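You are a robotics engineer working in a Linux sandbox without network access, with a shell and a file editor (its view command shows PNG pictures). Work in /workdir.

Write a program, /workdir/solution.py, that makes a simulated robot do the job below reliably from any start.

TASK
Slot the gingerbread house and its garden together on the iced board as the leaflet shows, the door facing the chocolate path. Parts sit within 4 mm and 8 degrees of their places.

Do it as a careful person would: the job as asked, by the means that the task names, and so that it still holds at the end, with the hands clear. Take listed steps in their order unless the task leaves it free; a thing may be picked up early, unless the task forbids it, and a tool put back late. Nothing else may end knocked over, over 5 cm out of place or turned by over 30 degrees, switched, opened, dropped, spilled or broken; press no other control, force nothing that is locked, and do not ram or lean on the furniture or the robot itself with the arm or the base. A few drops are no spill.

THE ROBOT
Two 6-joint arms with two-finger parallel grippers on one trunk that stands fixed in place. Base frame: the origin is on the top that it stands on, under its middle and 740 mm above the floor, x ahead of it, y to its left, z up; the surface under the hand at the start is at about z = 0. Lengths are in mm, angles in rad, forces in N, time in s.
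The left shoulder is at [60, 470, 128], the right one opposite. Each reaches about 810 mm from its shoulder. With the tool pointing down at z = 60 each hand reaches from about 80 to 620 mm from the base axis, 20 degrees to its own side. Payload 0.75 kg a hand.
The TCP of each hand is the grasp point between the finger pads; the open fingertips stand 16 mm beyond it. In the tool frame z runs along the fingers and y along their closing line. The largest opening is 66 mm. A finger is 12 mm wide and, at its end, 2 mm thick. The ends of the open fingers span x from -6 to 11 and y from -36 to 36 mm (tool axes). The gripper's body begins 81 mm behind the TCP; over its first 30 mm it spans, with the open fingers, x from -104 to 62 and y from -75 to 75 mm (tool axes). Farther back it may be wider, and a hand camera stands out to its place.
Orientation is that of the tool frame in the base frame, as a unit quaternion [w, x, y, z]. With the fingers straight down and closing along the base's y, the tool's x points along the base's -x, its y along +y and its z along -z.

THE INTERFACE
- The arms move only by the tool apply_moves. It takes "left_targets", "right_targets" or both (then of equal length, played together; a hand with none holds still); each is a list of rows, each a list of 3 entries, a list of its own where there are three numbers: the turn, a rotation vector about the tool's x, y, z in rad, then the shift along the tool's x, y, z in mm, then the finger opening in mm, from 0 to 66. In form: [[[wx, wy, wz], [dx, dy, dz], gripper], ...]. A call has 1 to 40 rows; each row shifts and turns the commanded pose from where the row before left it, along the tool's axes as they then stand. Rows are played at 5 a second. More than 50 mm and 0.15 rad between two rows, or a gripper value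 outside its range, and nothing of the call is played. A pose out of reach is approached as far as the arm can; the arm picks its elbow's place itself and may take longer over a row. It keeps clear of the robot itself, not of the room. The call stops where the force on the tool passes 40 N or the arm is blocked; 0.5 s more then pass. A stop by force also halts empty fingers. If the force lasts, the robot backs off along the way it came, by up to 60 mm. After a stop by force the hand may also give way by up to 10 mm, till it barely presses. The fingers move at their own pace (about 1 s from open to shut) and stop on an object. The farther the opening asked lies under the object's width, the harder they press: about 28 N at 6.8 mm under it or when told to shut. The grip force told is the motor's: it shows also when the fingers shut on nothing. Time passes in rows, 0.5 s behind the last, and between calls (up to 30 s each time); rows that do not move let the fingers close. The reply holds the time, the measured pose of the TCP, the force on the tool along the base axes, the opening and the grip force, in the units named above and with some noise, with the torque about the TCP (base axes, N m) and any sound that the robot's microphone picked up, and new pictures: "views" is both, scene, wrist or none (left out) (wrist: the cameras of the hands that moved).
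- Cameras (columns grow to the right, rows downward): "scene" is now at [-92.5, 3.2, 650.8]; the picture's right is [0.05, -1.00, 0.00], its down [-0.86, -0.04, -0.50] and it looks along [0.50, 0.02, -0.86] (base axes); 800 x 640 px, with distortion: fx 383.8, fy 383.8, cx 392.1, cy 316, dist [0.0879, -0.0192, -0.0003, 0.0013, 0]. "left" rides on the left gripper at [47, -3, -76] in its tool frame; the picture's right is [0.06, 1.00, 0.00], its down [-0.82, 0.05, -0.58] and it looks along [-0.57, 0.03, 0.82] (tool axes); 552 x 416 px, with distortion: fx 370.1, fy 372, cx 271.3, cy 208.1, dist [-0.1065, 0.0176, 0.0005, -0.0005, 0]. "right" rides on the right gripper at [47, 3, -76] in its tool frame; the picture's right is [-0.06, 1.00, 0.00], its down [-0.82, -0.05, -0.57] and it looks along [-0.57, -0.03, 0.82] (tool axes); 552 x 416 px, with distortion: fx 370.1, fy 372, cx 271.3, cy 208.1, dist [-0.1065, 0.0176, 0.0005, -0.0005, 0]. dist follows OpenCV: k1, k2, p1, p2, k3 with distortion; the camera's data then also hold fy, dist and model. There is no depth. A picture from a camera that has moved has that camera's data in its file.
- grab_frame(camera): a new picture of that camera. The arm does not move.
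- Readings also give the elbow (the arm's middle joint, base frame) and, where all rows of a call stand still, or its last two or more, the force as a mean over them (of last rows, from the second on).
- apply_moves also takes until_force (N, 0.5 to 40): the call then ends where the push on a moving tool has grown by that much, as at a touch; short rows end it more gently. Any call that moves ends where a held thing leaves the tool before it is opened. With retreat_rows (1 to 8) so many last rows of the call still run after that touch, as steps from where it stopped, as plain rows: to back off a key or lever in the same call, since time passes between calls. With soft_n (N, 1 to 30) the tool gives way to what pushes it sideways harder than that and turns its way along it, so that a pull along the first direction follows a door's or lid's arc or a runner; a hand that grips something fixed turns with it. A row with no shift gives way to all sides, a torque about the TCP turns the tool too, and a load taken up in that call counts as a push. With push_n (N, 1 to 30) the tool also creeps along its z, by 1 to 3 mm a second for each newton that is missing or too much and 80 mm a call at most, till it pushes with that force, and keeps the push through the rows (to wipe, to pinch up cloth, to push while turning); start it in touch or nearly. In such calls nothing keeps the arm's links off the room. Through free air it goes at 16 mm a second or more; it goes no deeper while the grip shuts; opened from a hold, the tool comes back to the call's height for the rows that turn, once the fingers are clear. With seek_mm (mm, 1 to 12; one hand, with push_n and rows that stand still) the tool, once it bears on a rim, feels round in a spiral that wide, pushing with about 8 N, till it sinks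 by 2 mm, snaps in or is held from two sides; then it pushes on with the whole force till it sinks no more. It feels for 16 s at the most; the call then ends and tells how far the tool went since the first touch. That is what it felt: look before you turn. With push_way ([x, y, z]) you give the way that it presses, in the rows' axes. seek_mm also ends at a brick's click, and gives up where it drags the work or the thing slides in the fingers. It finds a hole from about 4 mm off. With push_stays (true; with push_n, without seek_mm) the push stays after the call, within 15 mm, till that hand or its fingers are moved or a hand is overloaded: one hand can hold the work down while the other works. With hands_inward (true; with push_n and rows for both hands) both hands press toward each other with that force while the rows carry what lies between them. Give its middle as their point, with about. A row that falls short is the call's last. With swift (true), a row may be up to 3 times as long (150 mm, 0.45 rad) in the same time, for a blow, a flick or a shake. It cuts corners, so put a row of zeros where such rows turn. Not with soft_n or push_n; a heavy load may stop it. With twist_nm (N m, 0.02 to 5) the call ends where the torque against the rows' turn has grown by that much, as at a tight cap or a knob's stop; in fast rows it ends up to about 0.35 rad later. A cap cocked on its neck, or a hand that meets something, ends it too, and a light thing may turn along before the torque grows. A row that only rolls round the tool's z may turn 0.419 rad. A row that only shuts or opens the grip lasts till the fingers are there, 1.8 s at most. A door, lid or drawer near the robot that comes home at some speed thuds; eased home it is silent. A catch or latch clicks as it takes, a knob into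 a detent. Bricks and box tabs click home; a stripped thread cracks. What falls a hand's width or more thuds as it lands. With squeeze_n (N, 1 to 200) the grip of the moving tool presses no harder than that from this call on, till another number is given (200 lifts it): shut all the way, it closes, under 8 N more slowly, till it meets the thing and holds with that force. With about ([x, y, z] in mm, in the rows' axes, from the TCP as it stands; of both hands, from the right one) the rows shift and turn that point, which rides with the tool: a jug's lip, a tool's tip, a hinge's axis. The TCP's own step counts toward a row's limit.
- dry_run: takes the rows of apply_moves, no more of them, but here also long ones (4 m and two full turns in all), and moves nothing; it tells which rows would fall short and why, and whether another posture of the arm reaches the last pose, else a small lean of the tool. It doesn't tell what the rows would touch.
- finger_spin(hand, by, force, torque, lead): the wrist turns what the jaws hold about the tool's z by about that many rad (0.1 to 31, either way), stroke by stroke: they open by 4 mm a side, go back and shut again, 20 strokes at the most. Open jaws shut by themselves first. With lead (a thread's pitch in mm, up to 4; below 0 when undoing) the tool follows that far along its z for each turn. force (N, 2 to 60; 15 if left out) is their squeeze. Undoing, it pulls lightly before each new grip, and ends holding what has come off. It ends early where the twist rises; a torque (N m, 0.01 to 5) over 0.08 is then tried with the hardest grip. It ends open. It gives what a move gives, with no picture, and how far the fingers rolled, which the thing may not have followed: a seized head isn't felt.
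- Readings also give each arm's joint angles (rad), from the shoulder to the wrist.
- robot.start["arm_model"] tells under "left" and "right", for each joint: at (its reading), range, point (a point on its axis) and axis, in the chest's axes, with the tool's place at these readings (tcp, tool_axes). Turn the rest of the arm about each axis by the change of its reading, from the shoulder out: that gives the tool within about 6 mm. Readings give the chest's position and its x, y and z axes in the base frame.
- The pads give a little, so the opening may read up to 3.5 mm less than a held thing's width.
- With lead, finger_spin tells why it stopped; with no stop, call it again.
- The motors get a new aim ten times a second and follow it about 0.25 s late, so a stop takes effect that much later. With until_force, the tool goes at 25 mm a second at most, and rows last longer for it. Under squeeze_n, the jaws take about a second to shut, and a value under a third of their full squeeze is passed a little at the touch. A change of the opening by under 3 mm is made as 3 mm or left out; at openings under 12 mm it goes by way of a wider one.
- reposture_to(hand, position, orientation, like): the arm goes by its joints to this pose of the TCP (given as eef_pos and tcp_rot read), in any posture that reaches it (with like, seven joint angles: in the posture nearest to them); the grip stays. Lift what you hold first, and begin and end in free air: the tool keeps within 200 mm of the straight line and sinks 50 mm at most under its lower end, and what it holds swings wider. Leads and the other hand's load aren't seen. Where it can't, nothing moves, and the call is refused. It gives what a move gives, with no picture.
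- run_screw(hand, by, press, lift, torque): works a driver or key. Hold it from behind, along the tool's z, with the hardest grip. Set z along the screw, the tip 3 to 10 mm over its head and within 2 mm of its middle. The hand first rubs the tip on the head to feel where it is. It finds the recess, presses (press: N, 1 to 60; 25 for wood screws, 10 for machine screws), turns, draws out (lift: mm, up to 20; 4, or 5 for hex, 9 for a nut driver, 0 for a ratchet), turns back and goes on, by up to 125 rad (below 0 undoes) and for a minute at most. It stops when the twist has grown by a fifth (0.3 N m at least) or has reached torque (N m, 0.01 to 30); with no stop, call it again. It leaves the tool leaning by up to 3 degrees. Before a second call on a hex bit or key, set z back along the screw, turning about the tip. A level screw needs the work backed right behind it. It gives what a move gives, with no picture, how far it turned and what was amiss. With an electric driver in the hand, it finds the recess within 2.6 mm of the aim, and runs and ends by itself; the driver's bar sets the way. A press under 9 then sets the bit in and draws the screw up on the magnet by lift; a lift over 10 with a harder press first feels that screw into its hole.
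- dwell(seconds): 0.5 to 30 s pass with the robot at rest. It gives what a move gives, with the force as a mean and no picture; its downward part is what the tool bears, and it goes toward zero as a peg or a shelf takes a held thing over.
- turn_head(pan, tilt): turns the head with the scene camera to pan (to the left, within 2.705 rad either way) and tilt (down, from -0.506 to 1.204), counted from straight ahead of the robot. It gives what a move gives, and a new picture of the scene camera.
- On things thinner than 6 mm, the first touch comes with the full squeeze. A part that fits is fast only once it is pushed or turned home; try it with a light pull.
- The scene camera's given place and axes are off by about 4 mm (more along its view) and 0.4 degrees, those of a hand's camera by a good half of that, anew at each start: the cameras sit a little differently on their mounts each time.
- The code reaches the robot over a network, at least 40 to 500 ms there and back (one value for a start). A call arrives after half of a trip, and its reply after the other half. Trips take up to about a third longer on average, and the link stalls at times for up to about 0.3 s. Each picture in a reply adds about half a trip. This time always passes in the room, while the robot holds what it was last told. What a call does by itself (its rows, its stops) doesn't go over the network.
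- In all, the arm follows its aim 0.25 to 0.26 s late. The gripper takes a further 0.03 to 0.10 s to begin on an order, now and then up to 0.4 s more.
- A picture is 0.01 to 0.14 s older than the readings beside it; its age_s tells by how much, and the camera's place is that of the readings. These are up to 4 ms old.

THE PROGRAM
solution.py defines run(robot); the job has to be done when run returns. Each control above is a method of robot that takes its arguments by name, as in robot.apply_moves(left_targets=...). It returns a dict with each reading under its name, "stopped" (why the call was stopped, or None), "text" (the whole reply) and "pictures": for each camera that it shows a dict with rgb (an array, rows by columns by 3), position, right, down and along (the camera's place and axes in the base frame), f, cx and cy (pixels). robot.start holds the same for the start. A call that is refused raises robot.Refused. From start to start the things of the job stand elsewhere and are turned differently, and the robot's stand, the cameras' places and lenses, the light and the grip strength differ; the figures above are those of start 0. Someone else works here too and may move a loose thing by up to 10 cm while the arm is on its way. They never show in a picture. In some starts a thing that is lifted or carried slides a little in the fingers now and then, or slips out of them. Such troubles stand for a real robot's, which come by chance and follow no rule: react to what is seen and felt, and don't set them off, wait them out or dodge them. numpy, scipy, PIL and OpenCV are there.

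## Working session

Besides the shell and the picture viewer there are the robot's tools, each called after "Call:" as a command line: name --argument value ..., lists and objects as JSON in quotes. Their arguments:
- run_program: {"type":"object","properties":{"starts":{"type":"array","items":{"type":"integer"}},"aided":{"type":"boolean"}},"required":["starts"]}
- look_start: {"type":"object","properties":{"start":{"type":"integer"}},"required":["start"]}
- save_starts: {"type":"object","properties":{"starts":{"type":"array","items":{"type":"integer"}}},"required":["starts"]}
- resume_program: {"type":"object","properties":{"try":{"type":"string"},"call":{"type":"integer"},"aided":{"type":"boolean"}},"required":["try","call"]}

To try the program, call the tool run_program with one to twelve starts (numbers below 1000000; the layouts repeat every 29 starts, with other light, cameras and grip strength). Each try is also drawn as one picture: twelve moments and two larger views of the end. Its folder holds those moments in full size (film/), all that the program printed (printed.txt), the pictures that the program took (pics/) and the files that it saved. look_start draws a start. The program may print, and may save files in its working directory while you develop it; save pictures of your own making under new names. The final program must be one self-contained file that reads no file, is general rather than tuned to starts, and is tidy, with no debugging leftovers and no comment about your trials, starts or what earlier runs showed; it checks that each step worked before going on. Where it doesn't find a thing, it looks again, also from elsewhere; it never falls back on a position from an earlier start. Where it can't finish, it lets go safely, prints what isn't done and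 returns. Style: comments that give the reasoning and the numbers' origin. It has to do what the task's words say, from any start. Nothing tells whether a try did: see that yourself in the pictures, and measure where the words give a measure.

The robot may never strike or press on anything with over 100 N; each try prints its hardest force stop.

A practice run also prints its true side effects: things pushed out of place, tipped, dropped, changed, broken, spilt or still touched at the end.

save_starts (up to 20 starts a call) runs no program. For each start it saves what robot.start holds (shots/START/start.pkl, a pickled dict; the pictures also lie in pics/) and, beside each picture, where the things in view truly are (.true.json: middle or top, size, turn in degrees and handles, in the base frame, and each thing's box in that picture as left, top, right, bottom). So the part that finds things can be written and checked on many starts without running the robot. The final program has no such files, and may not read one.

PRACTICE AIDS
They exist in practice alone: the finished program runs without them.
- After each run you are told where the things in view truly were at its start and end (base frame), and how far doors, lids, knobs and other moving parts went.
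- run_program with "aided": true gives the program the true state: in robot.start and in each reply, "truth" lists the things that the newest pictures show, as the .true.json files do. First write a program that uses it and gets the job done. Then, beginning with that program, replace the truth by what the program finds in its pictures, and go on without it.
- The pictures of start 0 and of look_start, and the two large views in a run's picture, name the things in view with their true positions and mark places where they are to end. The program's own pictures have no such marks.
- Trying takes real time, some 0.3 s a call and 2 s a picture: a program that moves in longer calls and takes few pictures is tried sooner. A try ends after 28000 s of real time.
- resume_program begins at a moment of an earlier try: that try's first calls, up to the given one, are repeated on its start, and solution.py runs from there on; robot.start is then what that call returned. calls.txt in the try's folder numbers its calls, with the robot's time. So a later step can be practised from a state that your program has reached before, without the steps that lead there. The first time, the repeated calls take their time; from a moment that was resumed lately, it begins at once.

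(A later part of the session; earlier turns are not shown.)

```bash
cd /workdir && cat src/40_room.py
```

```text
# --------------------------------------------------------------------------- the room

class Kind:
    """What is known of one sort of part: its shape, how it can rest, and where it can be pinched.
    A pinch is a point, the line along which the fingers close, the width there and a cost."""

    def __init__(self, shape, faces=(), pinches=(), rests=(np.eye(4), FLAT), twin_sides=True, red_spot=None):
        self.shape, self.rests, self.can_lie = shape, rests, np.ptp(shape.skin[:, 1]) < 10
        self.heft = np.prod(np.sort(np.ptp(shape.skin, axis=0))[1:]) / 12000       # about 1 for a wall
        self.spot, self.colour = (shape.middle(), BROWN) if red_spot is None else (np.array(red_spot), RED)
        self.turns = spin(Z, [0, 180] if twin_sides else [0])
        self.pinches = [((x, 0, z), Y, 8.0, 0.0) for x, z in faces] + list(pinches)


def both_sides(*points):
    return [(sense * x, z) for x, z in points for sense in (-1, 1)]


def across(x, z, width):
    """A pinch on the rim, for a part that lies flat. It holds less surely than one on the faces."""
    return (x, 0, z), X, width, 1.5


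GABLE_GRIPS = dict(faces=[(0, 98), (0, 85)] + both_sides((22, 84), (42, 66), (52, 50), (28, 12)),
                   pinches=[across(-57.3, 28, 15.4), across(57.3, 28, 15.4)])
KINDS = {
    "wall": Kind(wall_shape(), [(0, 74), (0, 60), (0, 16)] + both_sides((20, 72), (45, 30)),
                 [across(-53.3, 60, 17.4), across(53.3, 60, 17.4)]),
    "door gable": Kind(gable_shape(True), **GABLE_GRIPS),
    "window gable": Kind(gable_shape(False), **GABLE_GRIPS),
    "roof panel": Kind(roof_shape(), rests=[np.eye(4), spin(Y, 155), spin(Y, -158)], twin_sides=False,
                       pinches=[((50, 0, z), rot(Z, angle * DEG) @ X, 20, cost)
                                for angle in range(0, 180, 30) for z, cost in ((17, 0), (20, 0.5))]
                       + [((x, y, 4), Z, 8, 3) for x, y in ((16, 0), (76, 0), (46, -55), (46, 55))]),
    "chimney": Kind(chimney_shape(), rests=[np.eye(4), FLAT, spin(Y, 90), spin(X, 180)],
                    pinches=[((0, 0, z), way, width, 0) for z in (30, 22) for way, width in ((Y, 28), (X, 38))]),
    "tree": Kind(tree_shape(), [(0, 76), (0, 54), (0, 32), (0, 11)], [across(0, 10, 24)]),
    "man": Kind(man_shape(), [(0, 78), (0, 58), (0, 42), (0, 10)], [across(0, 46, 24.6), across(0, 79, 24.6)]),
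    "snowman": Kind(snowman_shape(), [(0, 78), (0, 62), (0, 36), (0, 12)], [across(0, 34, 41.6), across(0, 62, 29.6)]),
    "lollipop": Kind(lollipop_shape(), red_spot=(0, 0, 58),
                     rests=[spin(X, lean) @ spin(Z, roll) for lean in range(40, 125, 16) for roll in range(0, 180, 30)],
                     pinches=[((x, 0, 60), Y, 9, abs(x) / 12) for x in (0, -12, 12)] + [((0, 0, 58), X, 30, 1)]
                     + [((0, 0, z), rot(Z, angle * DEG) @ X, 6.5, cost)
                        for angle in (0, 15, 45, 90, 135, 165) for z, cost in ((33, 0.7), (15, 1.5))]),
    "fence": Kind(fence_shape(), [(0, 33), (0, 12)] + both_sides((20, 30)), [((0, 0, 25), Z, 50, 1.5)]),
}

# The kit comes packed: which part stands in which slot (x, y) of the rack and the tray.
RACK_SLOTS = [("wall", 0, -100), ("wall", 0, -50), ("door gable", 0, 0), ("window gable", 0, 50),
              ("snowman", 120, -100), ("man", 120, -50), ("tree", 120, 0), ("tree", 120, 50)]
TRAY_SLOTS = [("fence", 0, 0), ("fence", 0, 50)]
TRAY_HOLES = [(-32, -57), (20, -57)]
SLOT_FLOOR = 8.0
LOOSE = ["roof panel", "roof panel", "chimney", "lollipop", "lollipop"]
TABLE = (60, 620, -560, 560)        # the part of the table that the hands can work on
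FOUND = 0.42                        # support from which a thing counts as seen; plain wood gives 0.1 to 0.3


class Place:
    """Where a part belongs, in the board's axes. It goes in along its own z, from depth mm up; entry mm
    before the end, point (its own axes) has to find the way. Anchors are the places and spots that it sits on."""

    def __init__(self, name, T, depth=SLOT_DEPTH, point=(0, 0, 0), anchors=(), entry=None):
        self.name, self.T, self.point, self.anchors = name, T, np.array(point, float), anchors
        self.depth, self.entry, self.part = depth, entry or depth, None

    def ready(self):
        return all(anchor.part for anchor, _ in self.anchors)

    def goal(self, board):
        """Its pose in the room, moved along with the anchors: they have some play in their own slots."""
        if not self.anchors:
            return board.T @ self.T
        spots = np.array([spot for _, spot in self.anchors], float)
        moved = np.array([apply(place.part.local @ inverse(place.T), spot) for place, spot in self.anchors])
        span, middle = spots[1] - spots[0], spots.mean(0)
        turn = np.cross(span, moved[1] - moved[0])[2] / (span @ span)
        return board.T @ pose(rot(Z, turn), (*moved.mean(0)[:2], middle[2])) @ shift(-middle) @ self.T

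    def miss(self, part, board):
        """How far the part is from this place: mm at its middle or its foot, and degrees."""
        errors = inverse(board.T @ self.T) @ part.T @ part.kind.turns
        error = errors[norm(turn_of(errors)).argmin()]
        points = np.array([part.shape.middle(), self.point])
        return norm(apply(error, points) - points).max(), norm(turn_of(error)) / DEG

    def done(self, board):
        return self.part is not None and np.less(self.miss(self.part, board), (4, 8)).all()


def leaflet_steps():
    """The leaflet's nine steps. The slots were measured on the board, which they are marked out on."""
    def in_slots(name, *spots, yaw=0):
        return [Place(name, level(x, y, BOARD_TOP - SLOT_DEPTH, yaw)) for x, y in spots]

    walls = in_slots("wall", (-45, 35), (45, 35), yaw=90)
    gables = [Place(name, level(0, y, BOARD_TOP), 80, (0, 0, 40), [(wall, (wall.T[0, 3], y, 80)) for wall in walls], 42)
              for name, y in (("door gable", -5), ("window gable", 75))]
    roofs = [Place("roof panel", level(0, 35, BOARD_TOP + APEX, yaw) @ spin(Y, SLOPE) @ shift(X), 16, (30, 0, 0),
                   [(gable, (x, gable.T[1, 3], 130)) for gable in gables]) for yaw, x in ((0, 30), (180, -30))]
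    chimney = Place("chimney", level(0, 35, 142.6), 10, (0, 0, 5), [(roof, (0, y, 148)) for roof, y in zip(roofs, (-35, 105))])
    return [walls, gables, roofs, [chimney], in_slots("tree", (-116, 60), (116, 60)),
            in_slots("man", (-112, -45)) + in_slots("snowman", (112, -45)),
            in_slots("lollipop", (-36, -75), (36, -75)), in_slots("fence", (-98, -100), (98, -100))]


class Part(Thing):
    def __init__(self, name, T=np.eye(4), parent=None):
        super().__init__(name, KINDS[name].shape, T, parent)
        self.kind, self.place, self.known = KINDS[name], None, False

    def holder(self):
        return self.parent if isinstance(self.parent, Arm) else None


class Room:
    """Where everything is thought to be."""

    def __init__(self):
        self.board, self.leaflet = Thing("board", board_shape()), Thing("leaflet", leaflet_shape())
        self.rack = Thing("rack", stand_shape(-78, 163, -131, 76))
        self.tray = Thing("tray", stand_shape(-57, 198, -161, 71))
        self.fittings, self.rough = [], set()       # those found so far, and those seen only from afar
        self.slots = [(name, level(x, y, SLOT_FLOOR), stand) for stand, slots in
                      ((self.rack, RACK_SLOTS), (self.tray, TRAY_SLOTS)) for name, x, y in slots]
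        self.parts = [Part(*slot) for slot in self.slots] + [Part(name) for name in LOOSE]
        self.steps = leaflet_steps()
        self.slots += [(place.name, place.T, self.board) for place in itertools.chain(*self.steps)]
        self.slots += [("lollipop", level(x, y, SLOT_FLOOR, yaw), self.tray) for x, y in TRAY_HOLES for yaw in range(0, 180, 15)]

    def things(self, *without):
        return [thing for thing in self.fittings + [p for p in self.parts if p.known] if thing not in without]

    def relief(self, without):
        """A function for the height of what lies under points: a stand, the board, a flat part or the table."""
        xs, ys = np.arange(TABLE[0] - 90, TABLE[1] + 90, 2), np.arange(TABLE[2] - 90, TABLE[3] + 90, 2)
        heights = np.zeros((len(xs), len(ys)))
        for thing in self.things(without, self.leaflet):
            points = apply(thing.T, thing.shape.skin)
            if points[:, 2].max() < 50:
                top = np.median(points[points[:, 2] > np.median(points[:, 2]) - 0.1, 2])
                cover = np.zeros(heights.shape, np.uint8)
                cv2.fillConvexPoly(cover, cv2.convexHull(np.int32((points[:, 1::-1] - (ys[0], xs[0])) / 2)), 1)
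                heights = np.maximum(heights, cv2.erode(cover, np.ones((5, 5))) * top)
        limit = np.array(heights.shape) - 1
        return lambda at: heights[tuple(np.moveaxis(np.clip((at[..., :2] - (xs[0], ys[0])) / 2, 0, limit).astype(int), -1, 0))]

    def suspects(self, view):
        """Patches of biscuit brown or sweet red that nothing known accounts for, largest first: points 15 mm over the table."""
        patches = view.discounting(self.things()).patches([BROWN, RED])
        _, _, sizes, middles = cv2.connectedComponentsWithStats(cv2.morphologyEx(patches, cv2.MORPH_CLOSE, np.ones((3, 3))))
        rays = np.column_stack([(middles - view.centre) / view.focal, np.ones(len(middles))]) @ view.T[:3, :3].T
        depths = (15 - view.T[2, 3]) / np.minimum(rays[:, 2], -1e-3)
        points, areas = view.T[:3, 3] + rays * depths[:, None], sizes[:, cv2.CC_STAT_AREA] * (depths / view.focal[0]) ** 2
        # A sweet on a wall covers some 40 square mm, a lollipop's disc 250 to 700.
        keep = (areas > 130) & (points[:, :2] > TABLE[::2]).all(1) & (points[:, :2] < TABLE[1::2]).all(1)
        keep &= ~hidden(points - 30 * X, view.T[:3, 3], self.leaflet.solids(), 0)
        keep[0] = False
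        return points[keep][np.argsort(-areas[keep])]

    def pick(self, part, arm):
        self.lose(part)
        part.ride(arm)
        part.known, arm.load = True, part

    def lose(self, part):
        if part.place:
            part.place.part = part.place = None
        part.ride(None)
        part.known = False

    def note(self, part):
        """Notes what a part that is at rest rides on, and the place that it sits in."""
        self.lose(part)
        part.known = True
        for stand in (self.board, self.rack, self.tray):
            if stand.shape.solids[0][0].distance(apply(inverse(stand.T), part.middle() * (1, 1, 0))) < 1:
                part.ride(stand)
        for place in itertools.chain(*self.steps):
            if place.name == part.name and not place.part and np.less(place.miss(part, self.board), (15, 20)).all():
                part.place, place.part = place, part

    def group(self, thing):
        """A fitting with all that rides on it as one thing, and the other things."""
        members = [thing] + [part for part in self.parts if part.parent is thing]
        return Thing(thing.name, joined(members, thing.T), thing.T), self.things(*members)

    def refit(self, views, thing):
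        """Follows a small shift of a fitting, and tells if it was seen."""
        group, others = self.group(thing)
        seen = locate(views, group, others, Doubt(group, group.T, (3, 3, 0.05), (0.02, 0.02, 1))) > FOUND
        if seen:
            thing.T = flattened(group.T)
        return seen

    def seek_fitting(self, views, thing, spots, yaws):
        """Seeks a fitting at all these spots and turns, and tells if it was seen."""
        group, others = self.group(thing)
        poses = (shift(spots)[:, None] @ spin(Z, yaws)).reshape(-1, 4, 4)
        seen = hunt([view.discounting(others) for view in views], group, others, poses, (4, 4, 1), (0.2, 0.2, 2), 8) > 0.3
        if seen:
            thing.T = flattened(group.T)
        return seen

    def find_fitting(self, view, thing):
        """Finds the board, the leaflet or a stand in an overview, and tells if its place is known.
        A stand is told by what it carries; when it is empty, it no longer matters."""
        riders, stand = [part for part in self.parts if part.parent is thing], thing in (self.rack, self.tray)
        if thing in self.fittings and (self.refit([view], thing) or stand and not riders):
            return True
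        step = 4.5 if stand else 8.5
        spots = grid(np.arange(TABLE[0], TABLE[1] + 60, step), np.arange(*TABLE[2:], step), [0])
        if stand:
            spots = spots[view.discounting(self.group(thing)[1]).near_patch(spots + 30 * Z, BROWN, 20)]
        if self.seek_fitting([view], thing, spots, np.arange(0, 360, 5) if thing is self.board else np.arange(-135, -44, 3.5)):
            self.fittings += [thing] * (thing not in self.fittings)
            self.rough.add(thing)
            for part in riders:
                part.known = True
        return thing in self.fittings

    def find_part(self, views, part, near, radius):
        """Seeks a part within radius of near, in any way that it can have come to rest, and tells its score."""
        views, ground, kind = [view.discounting(self.things(part)) for view in views], self.relief(part), part.kind

        def plausible(points):
            return np.all([view.near_patch(points, kind.colour, 10 if kind.can_lie else 22) for view in views], 0)

        spots = grid(*2 * [np.arange(-radius, radius, 4)], [0]) + (*near[:2], 0)
        spots = spots[np.any([plausible(spots + height * Z) for height in (5, 20, 35, 50, 65)], 0)]
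        poses = [np.array([part.T] + [stand.T @ T for name, T, stand in self.slots if name == part.name])]
        for turned in (spin(Z, np.arange(0, 360, 9))[:, None] @ np.array(kind.rests) @ shift(-kind.spot)).reshape(-1, 4, 4):
            feet = spots[:, None] + apply(turned, part.shape.skin[::1 + len(part.shape.skin) // 30])
            settled = spots + Z * (ground(feet) - feet[..., 2]).max(1)[:, None]
            poses.append(shift(settled) @ turned)
        poses = np.concatenate(poses)
        return hunt(views, part, self.things(part), poses[plausible(apply(poses, kind.spot))], 2.5, 6, 11)
```

```bash
cd /workdir && cat src/50_arm.py src/60_plan.py
```

```text
# --------------------------------------------------------------------------- moving

SQUEEZE = 6.0       # N; biscuit cracks at about 20 N, and two hands may hold one piece at a time
LEVER = np.array([450., 450, 350, 150, 200, 80])        # about how far each joint moves the hand, in mm per rad
BAND_SPREAD = np.array([6, 14, 10, 6, 8, 6]) / 1000     # how much the dead band varies with posture and load


def extent(side, a, b):
    """How far the tool shifts and turns from joint angles a to b, at its fastest rate."""
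    T = forward(side, np.linspace(a, b, 9))
    steps = inverse(T[:-1]) @ T[1:]
    return 8 * norm(steps[:, :3, 3]).max(), max(8 * norm(turn_of(steps)).max(), np.abs(b - a).max())


def dead_band(q):
    """By how much a joint's aim has to lead it before it gives way, backward and forward. This is
    friction as the readings show it, lopsided by the weight that shoulder and elbow carry."""
    reach = UPPER_ARM[0] * np.cos(q[1]) + UPPER_ARM[2] * np.sin(q[1]) + FOREARM * np.sin(q[1] + q[2])
    return np.array([[-3.2, -0.095 * reach, -12.5, -3, -4, -3], [3.2, -3, 0.5, 3, 4.3, 2.5]]) / 1000


class Arm:
    """One arm. Its true joint angles q are the motors' plus offsets that calibration finds."""

    def __init__(self, robot, side, both):
        self.robot, self.side, self.both = robot, side, both
        self.lens = robot.start["pictures"][side]
        self.camera = self.mount = inverse(read_tool(robot.start, side)) @ camera_pose(self.lens)
        self.offset, self.opening = np.zeros(6), 66.0
        self.load = self.grip = None
        self.margin = 35.0      # till it is calibrated, the hand may be 25 mm from where it is read
        self.read(robot.start)
        self.aim, self.band = self.motors, dead_band(self.q)

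    def read(self, reply):
        self.motors, self.gap = read_joints(reply, self.side), reply[self.side + "_finger_gap"]
        self.q = self.motors + self.offset
        self.T = forward(self.side, self.q)

    def solids(self):
        return arm_solids(self.side, self.q, self.gap + 5 * bool(self.load))       # the fingers' roots spread under load

    def clearance(self, q, solids):
        cargo = None if self.load is None else apply(self.load.local, self.load.shape.skin)
        return clearance(self.side, q, self.gap + 2 if self.load else self.opening, solids, cargo)

    def held_by(self):
        """The grip as it has turned out, in an array of one."""
        grips = np.array([self.grip])
        grips["T"], grips["cost"] = inverse(self.load.local), 0
        return grips

    def call(self, control, **arguments):
        try:
            reply = control(**arguments)
        except self.robot.Refused as refusal:
            raise Trouble(f"a move was refused: {refusal}") from refusal
        for arm in self.both:
            arm.read(reply)
        return reply

    def rezero(self):
        """Rows count from the commanded pose, which no reading tells; this sets it to the measured one."""
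        self.aim, self.band = self.motors, dead_band(self.q)
        T = forward(self.side, self.aim)
        x, y, z, w = Rotation.from_matrix(T[:3, :3]).as_quat()
        self.call(self.robot.reposture_to, hand=self.side, position=T[:3, 3].tolist(), orientation=[w, x, y, z],
                  like=np.insert(self.aim * JOINT_SIGN[self.side], 2, 0).tolist())

    def play(self, aims, **options):
        """Commands these motor angles, one in each row."""
        for chunk in np.array_split(aims, 1 + (len(aims) - 1) // 40):
            T = forward(self.side, np.vstack([self.aim, chunk]))
            rows = [[turn_of(step).tolist(), step[:3, 3].tolist(), self.opening] for step in inverse(T[:-1]) @ T[1:]]
            reply = self.call(self.robot.apply_moves, **{self.side + "_targets": rows}, **options)
            self.aim = chunk[-1]
            if reply["stopped"] or "out of reach" in reply["text"]:
                self.rezero()
                raise Trouble(f"the {self.side} arm stopped: {reply['stopped'] or 'out of reach'}")
        return reply

    def rest(self, rows, **options):
        """Aims at the middle of the dead band, where the joints do not creep."""
        return self.play([self.motors + self.band.mean(0)] * rows, **options)

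    def set_opening(self, opening):
        if abs(opening - self.opening) > 0.1:
            self.opening = float(opening)
            self.rest(7, squeeze_n=SQUEEZE)

    def travel(self, path):
        """Follows straight lines in joint space, at up to 150 mm/s, easing into each corner."""
        aims = []
        for a, b in zip(path, path[1:]):
            distance, turn = extent(self.side, a, b)
            count = int(max(distance / 30, turn / 0.12)) + 3
            pace = np.minimum(np.minimum(np.arange(count) + 1, count - np.arange(count)), 3)
            forward_share = np.clip(0.5 + (b - a) / 0.04, 0, 1)
            for q in a + np.outer(np.cumsum(pace) / pace.sum(), b - a):
                back, ahead = dead_band(q)
                aims.append(q - self.offset + back + (ahead - back) * forward_share)
        self.play(aims + aims[-1:])
        self.band = dead_band(self.q)

    def miss(self, goal, point):
        return apply(goal, point) - apply(self.T, point)

    def askew(self, goal):
        return norm(turn_of(inverse(self.T) @ goal)) / DEG

    def nudge(self, goal, point, way, play):
        """One small step toward a tool pose. The robot ignores turns under about 0.6 degrees, so while the
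        tool is within play degrees, the three big joints alone keep point (tool axes) on its line along way."""
        step = solve_joints(self.side, goal) - self.q
        J = jacobian(self.side, self.q)
        J[:3] += np.cross(J[3:].T, self.T[:3, :3] @ point).T
        if self.askew(goal) < play:
            miss = self.miss(goal, point)
            onward = (miss @ way) * way
            step = np.linalg.solve(J, np.r_[onward, 0, 0, 0])
            step[:3] += np.linalg.solve(J[:3, :3], miss - onward)
        step /= max(np.abs(step).max() / 0.07, norm(J[:3] @ step) / 15, 1)
        moving, side = np.abs(step) * (norm(J[:3].T) + 60) > 0.3, ((step > 0).astype(int), np.arange(6))
        self.play([self.motors + step * moving + np.where(moving, self.band[side], self.band.mean(0))])
        # The lead that is left over hints at the right one for the next step that way.
        self.band[side] += 0.4 * moving * (self.aim - self.motors - self.band[side])
        self.band = np.clip(self.band, dead_band(self.q) - BAND_SPREAD, dead_band(self.q) + BAND_SPREAD)

    def settle(self, goal, point, way):
        """Brings point near to its goal, above all across way, the direction in which it will go on."""
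        if norm(self.miss(goal, point)) > 10 or self.askew(goal) > 3:
            self.travel([self.q, solve_joints(self.side, goal)])
        for _ in range(6):
            miss = self.miss(goal, point)
            if norm(np.cross(miss, way)) < 1.5 and abs(miss @ way) < 3 and self.askew(goal) < 1.2:
                break
            self.nudge(goal, point, way, 0.7)

    def slide(self, goal, point, way, pace, entry=np.inf):
        """Goes along way to goal in steps of pace mm, keeping point on its line, and tells how far short it ended.
        Something has to find its way in entry mm before the goal, so it waits there till it is lined up.
        The arm yields about 3.6 N a mm; giving up after three steps in vain limits the push to some 15 N."""
        stalls = waits = 0
        for _ in range(int(2 * abs(self.miss(goal, point) @ way) / pace) + 20):
            miss = self.miss(goal, point)
            left = miss @ way
            if left < 0.6 or stalls == 3:
                break
            step = min(left, max(left / 3, 2.0), 2.0 if stalls else pace)
            if left > entry and left - step < entry + 2.5:
                lined_up = norm(np.cross(miss, way)) < 0.6 + 0.08 * waits and self.askew(goal) < 1 + 0.1 * waits
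                step = min(left, 4.5) if lined_up and left < entry + 4.5 else left - entry - 2.5
                waits += 1
            self.nudge(shift((step - left) * way) @ goal, point, way, 0.7 if left > entry else 1.5)
            made = left - self.miss(goal, point) @ way
            stalls = (stalls + 1) * (made < 0.3 * step and (step >= 2 or left < entry))
        if stalls:
            self.band = dead_band(self.q)
        return self.miss(goal, point) @ way


# --------------------------------------------------------------------------- keeping clear

FAR = 40.0      # gaps wider than this are all alike


def post(x, y, radius, height):
    return Solid((x - radius, -height, y - radius), (x + radius, 0, y + radius), [circle(x, y, radius)]), FLAT


# The table, the trunk, and the room's wall, which stands about 130 mm to the left of the left shoulder.
FURNITURE = [(Solid((-900, -900, -300), (900, 900, 0)), np.eye(4)), post(-30, 0, 60, 700),
             (Solid((-900, 585, 0), (900, 900, 900)), np.eye(4))]
SHOULDER_ZONES = [post(x, y, 115, 450) for x, y, _ in SHOULDER.values()]       # the robot refuses a hand in there


def gaps(points, radii, solids):
    """For each set of balls, the narrowest gap to any of the solids."""
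    result = np.full(len(points), FAR)
    low, high = points.min(1) - np.max(radii), points.max(1) + np.max(radii)
    for solid, T in solids:
        centre, half = T[:3, :3] @ solid.middle + T[:3, 3], np.abs(T[:3, :3]) @ solid.half
        near = norm(np.maximum(np.maximum(low - centre, centre - high) - half, 0)) < np.maximum(result, 1e-9)
        if near.any():
            local = (points[near] - T[:3, 3]) @ T[:3, :3]
            result[near] = np.minimum(result[near], (solid.distance(local) - radii).min(1))
    return result


def clearance(side, q, opening, solids, cargo=None):
    """For each set of joint angles, how near the arm comes to anything; cargo are points in the tool's axes."""
    *frames, tool = links(side, q)
    limbs = np.concatenate([apply(frame, balls) for frame, balls in zip(frames, LINK_BALLS)], 1)
    result = gaps(limbs, LINK_RADIUS, solids + FURNITURE)
    hand = hand_at(tool, opening)
    solids, split = solids + FURNITURE + SHOULDER_ZONES, 2 * len(FINGER_BALLS)
    groups = [(hand[:, :split], HAND_BALLS[:split, 3]), (hand[:, split:], HAND_BALLS[split:, 3])]
    for points, radii in groups + ([] if cargo is None else [(apply(tool, cargo), 1.0)]):
        result = np.minimum(result, gaps(points, radii, solids))
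    return result


def plan_path(side, start, goal, gap_at, margin, random):
    """A path of straight lines in joint space that keeps margin; near its ends only what they keep themselves.
    It is the shortest way through a cloud of poses, whose lines are checked only when they are wanted."""
    ends = np.array([start, goal])
    end_gaps = gap_at(ends)

    def clear(q):
        away = norm((q[:, None] - ends) * LEVER)
        return gap_at(q) >= np.minimum(margin, (end_gaps - 1 + margin / 100 * away).min(1))

    def line_clear(a, b):
        distance, turn = extent(side, a, b)
        q = np.linspace(a, b, int((distance + 130 * turn) / 12) + 3)[1:-1]
        return clear(q[len(q) // 8::4]).all() and clear(q).all()

    if line_clear(start, goal):
        return [start, goal]
    nodes, checked = ends, {(0, 1): False}
    tools, between = forward(side, ends)[:, None], forward(side, np.linspace(start, goal, 6)[1:-1])[:, None]
    steps = np.outer([30, 70, 130, 200], Z)
    fresh = np.concatenate([shift(steps) @ tools, tools @ shift(-steps), shift(steps) @ between]).reshape(-1, 4, 4)
    fresh = solve_joints(side, fresh)
    for spread in (0.25, 0.45, 0.7):
        fresh = np.vstack([fresh, start + random.random((30, 1)) * (goal - start) + random.normal(0, spread, (30, 6))])
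        fresh = np.clip(fresh, JOINT_LOW, JOINT_HIGH)
        nodes, fresh = np.vstack([nodes, fresh[clear(fresh)]]), fresh[:0]
        lengths = norm((nodes[:, None] - nodes) * LEVER) + 40
        for _ in range(60):
            for (i, j), good in checked.items():
                if not good:
                    lengths[i, j] = lengths[j, i] = 0
            came_from = dijkstra(lengths, indices=1, return_predecessors=True)[1]
            if came_from[0] < 0:
                break
            chain = [0]
            while chain[-1] != 1:
                chain.append(came_from[chain[-1]])
            for line in map(tuple, np.sort(np.column_stack([chain[:-1], chain[1:]]))):
                if line not in checked:
                    checked[line] = line_clear(*nodes[list(line)])
                if not checked[line]:
                    break
            else:
                return list(nodes[chain])
    return None


def viewpoints(arm, target, solids, distances, lowest):
    """Joint angles from which the arm's camera faces target, from all round and at least lowest degrees up.
    The target lies 22 degrees off the tool's axis, in the part of the picture that the fingers leave free."""
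    azimuth, elevation, distance = grid(np.arange(0, 360, 24), np.arange(lowest, 80, 16), distances).T
    rays = -(rot(Z, azimuth * DEG) @ rot(Y, -elevation * DEG))[:, :, 0]
    eyes = pose(axes_from(rays, Z), target - rays * distance[:, None])
    q = solve_joints(arm.side, eyes[:, None] @ spin(Z, np.arange(0, 360, 45)) @ spin(Y, 22) @ shift(-arm.camera[:3, 3]))
    effort = np.where(joint_room(q) > 0.05, norm((q - arm.q) * LEVER), np.inf)
    chosen = []
    for _ in range(3):      # the handiest roll that is clear
        rows = np.flatnonzero(np.isfinite(effort).any(1))
        best = effort[rows].argmin(1)
        good = clearance(arm.side, q[rows, best], 66, solids) >= min(arm.margin + 6, FAR)
        chosen += list(q[rows, best][good])
        effort[rows, best], effort[rows[good]] = np.inf, np.inf
    return np.reshape(chosen, (-1, 6))


# --------------------------------------------------------------------------- choosing grips
# A grip is the tool's pose in the part's axes, the width pinched, how far back
# along the tool the open fingers are clear of the part, and a cost.

GRIP = np.dtype([("T", float, (4, 4)), ("width", float), ("back", float), ("cost", float)])
SPARE = 7.0         # the fingers need to open at least so much beyond the part
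TILTS = np.r_[np.arange(0, 360, 15), -22.5, -7.5, 7.5, 22.5] - 90


def way_out(shape, grips):
    """Sets how far each grip has to back off, and tells which fit the part, both shut and on that way."""
    radii = np.where(HAND_SLIDE.any(1), 0, HAND_BALLS[:, 3] + 4)
    free = gaps(hand_at(grips["T"], grips["width"]), radii, shape.solids) > -1
    going, points = free.copy(), hand_at(grips["T"], grips["width"] + SPARE)
    for back in range(0, 121, 6):
        if going.any():
            gap = gaps(points[going] - back * grips["T"][going, None, :3, 2], radii, shape.solids)
            grips["back"][going], free[going] = back, gap > 1.5
            going[going] = (gap > 1.5) & (gap < 11)
    return free & ~going


@functools.cache
def all_grips(kind):
    """All round each pinch, most finely from above, and either way round."""
    grips = []
    for point, line, width, cost in kind.pinches:
        frames = pose(axes_from(line, Z if abs(line[2]) < 0.5 else X), point) @ spin(X, 90)
        frames = (frames @ spin(Y, TILTS))[:, None] @ spin(Z, [0, 180])
        for T in frames.reshape(-1, 4, 4) @ shift(-PINCH):
            grips.append((T, width, 0, cost))
            # For a part that lies on the table, the fingertips may pass its middle by under 3 mm only.
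            down = np.cross(line, Z) * np.sign(np.cross(line, Z) @ T[:3, 2])
            if kind.can_lie and width != 8 and down @ T[:3, 2] > 0.5:
                beyond = ((apply(T, FINGER_TIP) - point) @ down).max()
                grips.append((shift((2.7 - beyond) * down) @ T, width, 0, cost + 0.5))
    grips = np.array(grips, GRIP)
    grips = grips[way_out(kind.shape, grips)]
    grips["cost"] += grips["back"] / 100
    return grips


def reach_cost(side, kind, P, grips, slack=0.0):
    """The joint angles for holding a part at P by the grips, and a cost: for joints near their
    limits and for the twist that the part's weight puts on the pinch. Out of reach it is infinite."""
    tool = P @ grips["T"]
    q = solve_joints(side, tool)
    room = joint_room(q) + slack
    arm = apply(P, kind.shape.middle()) - apply(tool, PINCH)
    twisting = np.abs((np.cross(arm, Z) * tool[..., :3, 1]).sum(-1)) * kind.heft / 20
    return q, np.where(room > 0, 0.12 / (np.abs(room) + 0.05) + twisting, np.inf)


def dock_cost(side, kind, P, lift, grips, solids, slack=0.0):
    """The cost of each grip for taking up or setting down a part at P: the open hand
    must be able to come and go along its own axis, and the shut one along lift."""
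    q, cost = reach_cost(side, kind, P, grips, slack)
    tool, gap = P @ grips["T"], np.full(len(grips), FAR)
    for back, up in ((0, 0), (1, 0), (0, 1), (0.5, 0), (0, 0.5)):
        good = np.flatnonzero(np.isfinite(cost))
        if not len(good):
            break
        there = solve_joints(side, shift(up * lift) @ tool[good] @ shift(np.outer(-back * grips["back"][good], Z)))
        width = grips["width"][good]
        gap[good] = np.minimum(gap[good], clearance(side, there, width + (0 if up else SPARE), solids))
        fine = (joint_room(there) > -slack) & (np.abs(there - q[good]).max(1) < 0.9) & (gap[good] > 1 - 15 * slack)
        cost[good[~fine]] = np.inf
    return cost + 6 / (np.clip(gap, 0, 20) + 1)


def hands_apart(grip, others):
    """How far the hand on one grip stays from the other hand on each of the others, as either comes or goes."""
    gap = np.full(len(others), FAR)
    for own_back, other_back in ((0, 0), (0, 0.5), (0.5, 0), (0, 1), (1, 0)):
        good = np.flatnonzero(gap > 3)
        if len(good):
            own = grip["T"] @ shift(-own_back * grip["back"] * Z)
            T = others["T"][good] @ shift(np.outer(-other_back * others["back"][good], Z))
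            points = hand_at(T, others["width"][good] + SPARE)
            gap[good] = np.minimum(gap[good], gaps(points, HAND_BALLS[:, 3], hand_solids(own, grip["width"] + SPARE)))
    return gap


def best_few(grips, cost, count):
    """The cheapest feasible grips, with this cost added to their own."""
    grips = grips.copy()
    grips["cost"] += cost
    grips = grips[np.argsort(grips["cost"])[:count]]
    return grips[np.isfinite(grips["cost"])]


# How a part gets to its place: which arm holds it by which grip and, unless that grip will do, the
# pose at which it is passed on: to a second grip in the air, or by being set down.
Route = collections.namedtuple("Route", "cost side grip via second", defaults=(None, None))
NO_ROUTE = Route(np.inf, None, None)
OTHER = {"left": "right", "right": "left"}


def route_by_handover(kind, side, firsts, seconds, solids, random):
    """The best pose over the middle of the table at which side passes the part to the other hand; low is safer."""
    count, best = 2500, NO_ROUTE
    lean = Rotation.random(count, random).as_rotvec() * random.random((count, 1))
    H = (pose(rot(Z, random.uniform(0, 7, count)) @ rot(lean), random.uniform((120, -130, 80), (420, 130, 300), (count, 3)))
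         @ shift(-kind.shape.middle()))
    H = H[gaps(apply(H, kind.shape.skin[::4]), 0, solids + FURNITURE) > 30]
    reach = {}
    for first in firsts:
        if not len(seconds) or first["cost"] + seconds["cost"].min() + 2 > best.cost:
            break
        apart = hands_apart(first, seconds)
        for index in np.argsort(np.where(apart > 3, seconds["cost"] + 12 / np.maximum(apart, 1), np.inf))[:3]:
            if apart[index] <= 3:
                break
            second = seconds[index]
            if index not in reach:
                reach[index] = reach_cost(OTHER[side], kind, H, second)
            (q1, cost1), (q2, cost2) = reach_cost(side, kind, H, first), reach[index]
            cost = first["cost"] + second["cost"] + 12 / apart[index] + cost1 + cost2 + H[:, 2, 3] / 200
            tries = np.argsort(cost)[:40]
            tries = tries[cost[tries] < best.cost]
            for own, q, grip in ((side, q1, first), (OTHER[side], q2, second)):
                if len(tries):
                    back = solve_joints(own, H[tries] @ grip["T"] @ shift(-grip["back"] * Z))
                    gap = np.minimum(*(clearance(own, at, grip["width"] + SPARE, solids) for at in (q[tries], back)))
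                    tries = tries[(gap > 18) & (joint_room(back) > 0.03) & (np.abs(back - q[tries]).max(1) < 0.9)]
            for k in tries:
                giver = arm_solids(side, q1[k], first["width"])
                taker = arm_solids(OTHER[side], q2[k], second["width"])
                if min(clearance(OTHER[side], q2[k, None], 66, giver[:3]), clearance(side, q1[k, None], 66, taker[:3])) > 15:
                    best = Route(cost[k], side, first, H[k], second)
                    break
    return best


def table_poses(kind, rest, solids):
    """Poses in which the part lies on free table."""
    poses = (shift(grid(np.arange(90, 540, 20), np.arange(-300, 301, 30), [0]))[:, None]
             @ spin(Z, np.arange(0, 360, 30))).reshape(-1, 4, 4)
    poses = poses @ shift(-apply(rest, kind.shape.skin)[:, 2].min() * Z) @ rest @ shift(-kind.shape.middle() * (1, 1, 0))
    skin = kind.shape.skin[::1 + len(kind.shape.skin) // 60]
    return poses[gaps(apply(poses, skin), 0, solids + FURNITURE[1:] + SHOULDER_ZONES) > 14]


def route_by_table(kind, side, firsts, seconds, solids, poses):
    """The best of the poses for side to set the part down, so that an arm can take it by one of its seconds."""
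    best = NO_ROUTE
    for taker, goals in seconds.items():
        if not len(goals) or not len(firsts) or not len(poses):
            continue
        steps = ((side, firsts), (taker, goals))
        hope = sum((reach_cost(arm, kind, poses[:, None], grips[:12])[1] + grips["cost"][:12]).min(1) for arm, grips in steps)
        for k in np.argsort(hope)[:40:2]:
            if hope[k] + 1 > best.cost:
                break
            first, second = (grips["cost"] + dock_cost(arm, kind, poses[k], 25 * Z, grips, solids) for arm, grips in steps)
            if first.min() + second.min() < best.cost:
                best = Route(first.min() + second.min(), side, firsts[first.argmin()], poses[k])
    return best


HOVER = 18.0        # how far over its first touch a part is held to be looked at


def lift_of(part):
    """The straight move that frees a part from where it rests."""
    return 28 * Z if part.place is None else (part.place.depth + HOVER) * part.T[:3, 2]


def place_costs(side, kind, goal, place, grips, solids, slack=0.0):
    """For each way round that the part can sit, the cost of each grip there."""
    return np.array([dock_cost(side, kind, goal @ turn, (place.depth + HOVER) * goal[:3, 2], grips, solids, slack)
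                     for turn in kind.turns])


def find_route(room, part, place, held):
    """The cheapest Route to the place. held is None, or the side and the grip that have the part now;
    that grip is judged more leniently, so that a little play in it does not overturn the plan."""
    kind, solids, goal = part.kind, solids_of(room.things(part)), place.goal(room.board)
    grips, routes, random = all_grips(kind), [NO_ROUTE], np.random.default_rng(0)
    if held:
        side, grip = held
        firsts = {side: grip}
        routes.append(Route(place_costs(side, kind, goal, place, grip, solids, 0.06).min() - 3, side, grip[0]))
        if np.isfinite(routes[-1].cost):
            return routes[-1]
    at_place = {side: place_costs(side, kind, goal, place, grips, solids).min(0) for side in OTHER}
    seconds = {side: best_few(grips, cost, 50) for side, cost in at_place.items()}
    if not held:
        at_start = {side: dock_cost(side, kind, part.T, lift_of(part), grips, solids) for side in OTHER}
        firsts = {side: best_few(grips, cost, 30) for side, cost in at_start.items()}
        for side in OTHER:
            routes += [Route(grip["cost"], side, grip) for grip in best_few(grips, at_start[side] + at_place[side], 1)]
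    # Passing a part on costs as much as a very tight grip would.
    for side in firsts if min(route.cost for route in routes) > 8 else ():
        passes = [route_by_handover(kind, side, firsts[side], seconds[OTHER[side]], solids, random)]
        if part.name in ("roof panel", "chimney"):
            passes.append(route_by_table(kind, side, firsts[side], seconds, solids, table_poses(kind, np.eye(4), solids)))
        routes += [route._replace(cost=route.cost + 3) for route in passes]
    # Failing that, the other hand takes it by any plain grip, and the search starts again from there.
    for side in firsts if min(route.cost for route in routes) == np.inf and any(map(len, seconds.values())) else ():
        plain = best_few(grips, random.random(len(grips)), 60)
        routes.append(route_by_handover(kind, side, firsts[side], plain, solids, random))
    return min(routes, key=lambda route: route.cost)
```

```bash
cd /workdir && cat src/70_team.py
```

```text
# --------------------------------------------------------------------------- looking and learning

PARK = {side: solve_joints(side, pose(np.diag([-1., 1, -1]), (300, y, 290))) for side, y in (("left", 390), ("right", -390))}
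# What calibration has to find for each arm, with its likely size: the joints' offsets
# (rad; the wrist's make up the task's 2 to 6 degrees) and the camera's seat (mm, rad).
ARM_ERRORS = np.array([0.02, 0.015, 0.015, 0.045, 0.045, 0.045, 2, 2, 2, 0.004, 0.004, 0.004])
BOARD_ERRORS = np.array([6, 6, 0.01, 1e-4, 1e-4, 0.03])


def camera_at(arm, motors, errors):
    return forward(arm.side, motors + errors[..., :6]) @ arm.mount @ twist(errors[..., 6:])


def drift(T, point):
    """The shift of point and the turn that the motion T makes."""
    return np.concatenate([apply(T, point) - point, turn_of(T)], -1)


def slab(height):
    return [(Solid((TABLE[0] + 100, TABLE[2], 0), (TABLE[1], TABLE[3], height)), np.eye(4))]


class Team:
    """Both arms and the cameras, and what they have learnt about the room."""

    def __init__(self, robot):
        self.robot, self.room, self.random, self.arms = robot, Room(), np.random.default_rng(0), []
        self.arms += [Arm(robot, side, self.arms) for side in OTHER]
        self.unseen = []                    # stands in for things that are not found yet
        self.scene_seat = np.eye(4)

    def other(self, arm):
        return self.arms[arm is self.arms[0]]

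    def obstacles(self, arm, *without):
        return solids_of(self.room.things(arm.load, *without)) + self.other(arm).solids() + self.unseen

    def go(self, arm, q, opening=None, insist=True):
        """Travels to these joint angles; the fingers are at the narrower of the two openings meanwhile.
        Where it has to insist, a third of the usual margin will do."""
        opening = arm.opening if opening is None else opening
        arm.set_opening(min(opening, arm.opening))
        if q is not PARK[arm.side]:
            self.make_way(arm, np.linspace(arm.q, q, 12))
        solids = self.obstacles(arm)
        for share in (1, 0.6, 0.33) if insist else (1,):
            path = plan_path(arm.side, arm.q, q, lambda at: arm.clearance(at, solids), share * arm.margin, self.random)
            if path is not None:
                arm.travel(path)
                return arm.set_opening(opening)
        raise NoWay(f"the {arm.side} arm finds no clear way")

    def park(self, arm):
        if norm((arm.q - PARK[arm.side]) * LEVER) > 40:
            self.go(arm, PARK[arm.side])

    def make_way(self, arm, q):
        """Parks the other arm if it is idle and near to any of these joint angles of this one."""
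        other = self.other(arm)
        if not other.load and (arm.clearance(q, other.solids()) < np.minimum(arm.clearance(q, []), 35)).any():
            self.park(other)

    def view(self, picture, T):
        return View(picture, T, [solid for arm in self.arms for solid in arm.solids()])

    def look(self, arm):
        picture = arm.rest(1, views="wrist")["pictures"][arm.side]
        return self.view(picture, arm.T @ arm.camera)

    def overview(self, pan=0.0, tilt=1.0):
        picture = self.arms[0].call(self.robot.turn_head, pan=pan, tilt=tilt)["pictures"]["scene"]
        return self.view(picture, camera_pose(picture) @ self.scene_seat)

    def prospects(self, arm, subject, landmarks, distances, lowest, keep_clear=()):
        """The arm's viewpoints on the subject, and what each would tell."""
        options = viewpoints(arm, subject.middle(), self.obstacles(arm) + list(keep_clear), distances, lowest)
        others, body = self.room.things(), self.other(arm).solids()
        cameras = (Camera(arm.lens, T @ arm.camera, hand_solids(T, 66) + body) for T in forward(arm.side, options))
        return options, np.reshape([information(camera, subject, landmarks, others) for camera in cameras], (-1, 6, 6))

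    def tour(self, arm, options, gains, known, regret):
        """Visits one viewpoint after another, always the one that leaves the least regret, and yields its picture.
        known is the information at hand, and gains what each viewpoint adds to it."""
        while len(options):
            best = np.argmin(regret(known + gains) + norm((options - arm.q) * LEVER) / 3000)
            try:
                self.go(arm, options[best], arm.opening if arm.load else 66, insist=False)
                known = known + gains[best]
                yield self.look(arm)
            except NoWay:
                pass
            options, gains = np.delete(options, best, 0), np.delete(gains, best, 0)

    def observe(self, arm, subject, count, landmarks=(), views=(), keep_clear=(), distances=(150, 210), lowest=12):
        """Adds count close pictures of the subject to views; a turn weighs as much as the shift it makes 60 mm away."""
        options, gains = self.prospects(arm, subject, list(landmarks), distances, lowest, keep_clear)
        known = np.diag(np.repeat([4, 0.1], 3) ** -2) + sum(
            information(view, subject, list(landmarks), self.room.things()) for view in views)

        def regret(H):
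            return np.sqrt(np.diagonal(np.linalg.inv(H), 0, 1, 2) @ np.repeat([1, 60 ** 2], 3))

        return list(views) + list(itertools.islice(self.tour(arm, options, gains, known, regret), count))

    def calibrate(self):
        """Each hand photographs the board in six postures, chosen to tell its errors apart. The board's
        place and both arms' errors are then those with which all these pictures agree."""
        board, sightings = self.room.board, []
        middle, first_guess = board.middle(), board.T
        for arm in self.arms:
            options, gains = self.prospects(arm, board, [], (200, 330), 28)
            moved = camera_at(arm, options[:, None], np.diag(ARM_ERRORS)) @ inverse(camera_at(arm, options, np.zeros(12)))[:, None]
            slopes = drift(moved.reshape(-1, 4, 4), middle).reshape(-1, 12, 6)
            gains = 8 * slopes @ gains @ np.swapaxes(slopes, 1, 2)
            tour = self.tour(arm, options, gains, np.eye(12), lambda H: -np.linalg.slogdet(H)[1] / 3)
            for view in itertools.islice(tour, 11):
                seen = Thing("board", board.shape, board.T)
                astray = twist(self.random.normal(size=(20000, 6)) * np.repeat([10, 3 * DEG], 3))
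                if hunt([view], seen, [], view.T @ astray @ inverse(view.T) @ board.T, 4, 2, np.inf, 4) > 0.5:
                    weight = np.linalg.cholesky(8 * information(view, seen, [], []))
                    sightings.append((arm, arm.motors, inverse(view.T) @ seen.T, weight))
                    self.adjust(sightings, first_guess)
                if sum(sighting[0] is arm for sighting in sightings) == 6:
                    break
            else:
                raise Trouble(f"the {arm.side} hand's camera does not find the board")
            self.park(arm)
        for arm in self.arms:
            arm.margin = 14.0

    def adjust(self, sightings, first_guess):
        board, middle = self.room.board, self.room.board.middle()

        def unpack(x):
            errors = x * np.r_[ARM_ERRORS, ARM_ERRORS, BOARD_ERRORS]
            return dict(zip(self.arms, (errors[:12], errors[12:24]))), first_guess @ twist(errors[24:])

        def residuals(x):
            errors, T = unpack(x)
            return np.concatenate([x] + [drift(camera_at(arm, motors, errors[arm]) @ seen @ inverse(T), middle) @ weight
                                         for arm, motors, seen, weight in sightings])

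        errors, board.T = unpack(least_squares(residuals, np.zeros(30), loss="soft_l1", f_scale=2).x)
        for arm in self.arms:
            arm.offset, arm.camera = errors[arm][:6], arm.mount @ twist(errors[arm][6:])

    def register(self, view, shifts=1.5, turns=0.4):
        """Corrects the camera's pose by the board in its picture."""
        board = self.room.board
        seen, others = Thing("board", board.shape, board.T), self.room.things(board)
        if len(view.visible_marks(seen, others)) > 25:
            if locate([view], seen, others, Doubt(seen, view.T, shifts, turns)) < 0.35:
                raise Trouble("the board is not where it was")
            view.T = board.T @ inverse(seen.T) @ view.T

    def pinpoint(self, views, part, frame, shifts, turns):
        """Corrects the part's pose by the pictures; if they suit it poorly, it is sought farther off."""
        others, before, results = self.room.things(), part.T, []
        for widen in (1, 2.5):
            part.T = before
            doubt = Doubt(part, frame, np.multiply(shifts, widen), np.multiply(turns, widen))
            results.append((locate(views, part, others, doubt) - 0.02 * widen, part.T))
            if results[0][0] > 0.6:
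                break
        support, T = max(results, key=lambda result: result[0])
        part.T = T if support > FOUND else before
        return support > FOUND

    def begin(self):
        """Nothing but the leaflet is over 130 mm high, so the arms can get out of the picture once that is found."""
        for arm in self.arms:
            arm.rezero()
        picture = self.robot.start["pictures"]["scene"]
        self.room.find_fitting(self.view(picture, camera_pose(picture)), self.room.leaflet)
        self.unseen = slab(130)
        self.find_fittings()
        self.unseen = slab(90)
        self.calibrate()
        view = self.overview()
        told = view.T
        self.register(view, 4, 0.4)
        self.scene_seat = inverse(told) @ view.T

    def find_fittings(self):
        room = self.room
        for arm in self.arms:
            self.park(arm)
        for pan, tilt in ((0, 1.0), (0.4, 0.9), (-0.4, 0.9), (0, 0.7)):
            view = self.overview(pan, tilt)
            if all([room.find_fitting(view, thing) for thing in (room.board, room.leaflet, room.rack, room.tray)]):
                return view
        raise Trouble("the board, the leaflet, the rack or the tray is not to be seen")

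    def nearest_arm(self, point):
        """The arm to look at point with; the other one gets out of the picture."""
        arm = min(self.arms, key=lambda arm: norm(SHOULDER[arm.side] - point) + 400 * bool(arm.load))
        self.park(self.other(arm))
        return arm

    def misplaced(self, view):
        """The resting parts that this overview should show and does not."""
        things = self.room.things()
        sights = [(part, *view.support(part, things)) for part in self.room.parts if part.known and not part.holder()]
        return [part for part, support, count in sights if count > 20 and support < 0.2]

    def survey(self):
        """Checks everything in an overview, and goes close to each patch that could be a missing part."""
        room, self.unseen = self.room, []
        views = [self.find_fittings()]
        for part in self.misplaced(views[0]):
            room.lose(part)
        self.unseen, visited = slab(90), [np.zeros(3)]
        if room.tray in room.rough:
            # From afar a fence fits about as well one picket (14.4 mm) to the side.
            tray = room.tray.T
            close = self.observe(self.nearest_arm(tray[:3, 3]), Part("fence", tray), 2, distances=(200, 260), lowest=28)
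            spots = apply(tray, grid(np.arange(-20, 21, 2), np.arange(-8, 9, 2), [0]))
            if close and room.seek_fitting(close, room.tray, spots, turn_of(tray)[2] / DEG + np.arange(-3, 4)):
                room.rough.remove(room.tray)
        while not all(part.known for part in room.parts) and len(visited) < 12:
            spots = np.vstack([room.suspects(view) for view in views])
            spots = spots[norm(spots[:, None] - visited).min(1) > 25]
            if not len(spots):
                break
            visited.append(spots[0])
            views += self.identify(spots[0])
        self.unseen = []

    def identify(self, spot):
        """Finds out which of the missing parts lies near spot, and returns the pictures taken for it."""
        room, arm = self.room, self.nearest_arm(spot)

        def look_at(subject, count, views=()):
            views = self.observe(arm, subject, count, views=views, distances=(200, 240), lowest=28 if views else 44)
            for view in views[-count:]:
                fit([view], room.things(), room.things(), [camera_doubt(view)])
            return views

        views = look_at(Part("chimney", shift(spot - 15 * Z)), 2)
        missing = {part.name: part for part in room.parts if not part.known}.values()
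        if views:
            score, part = max(((room.find_part(views, part, spot, 50), part) for part in missing), key=lambda s: s[0])
            if 0.35 < score < 0.7:
                views = look_at(part, 1, views)
                score = room.find_part(views, part, apply(part.T, part.kind.spot), 25)
            if score > 0.5:
                room.note(part)
        return views
```

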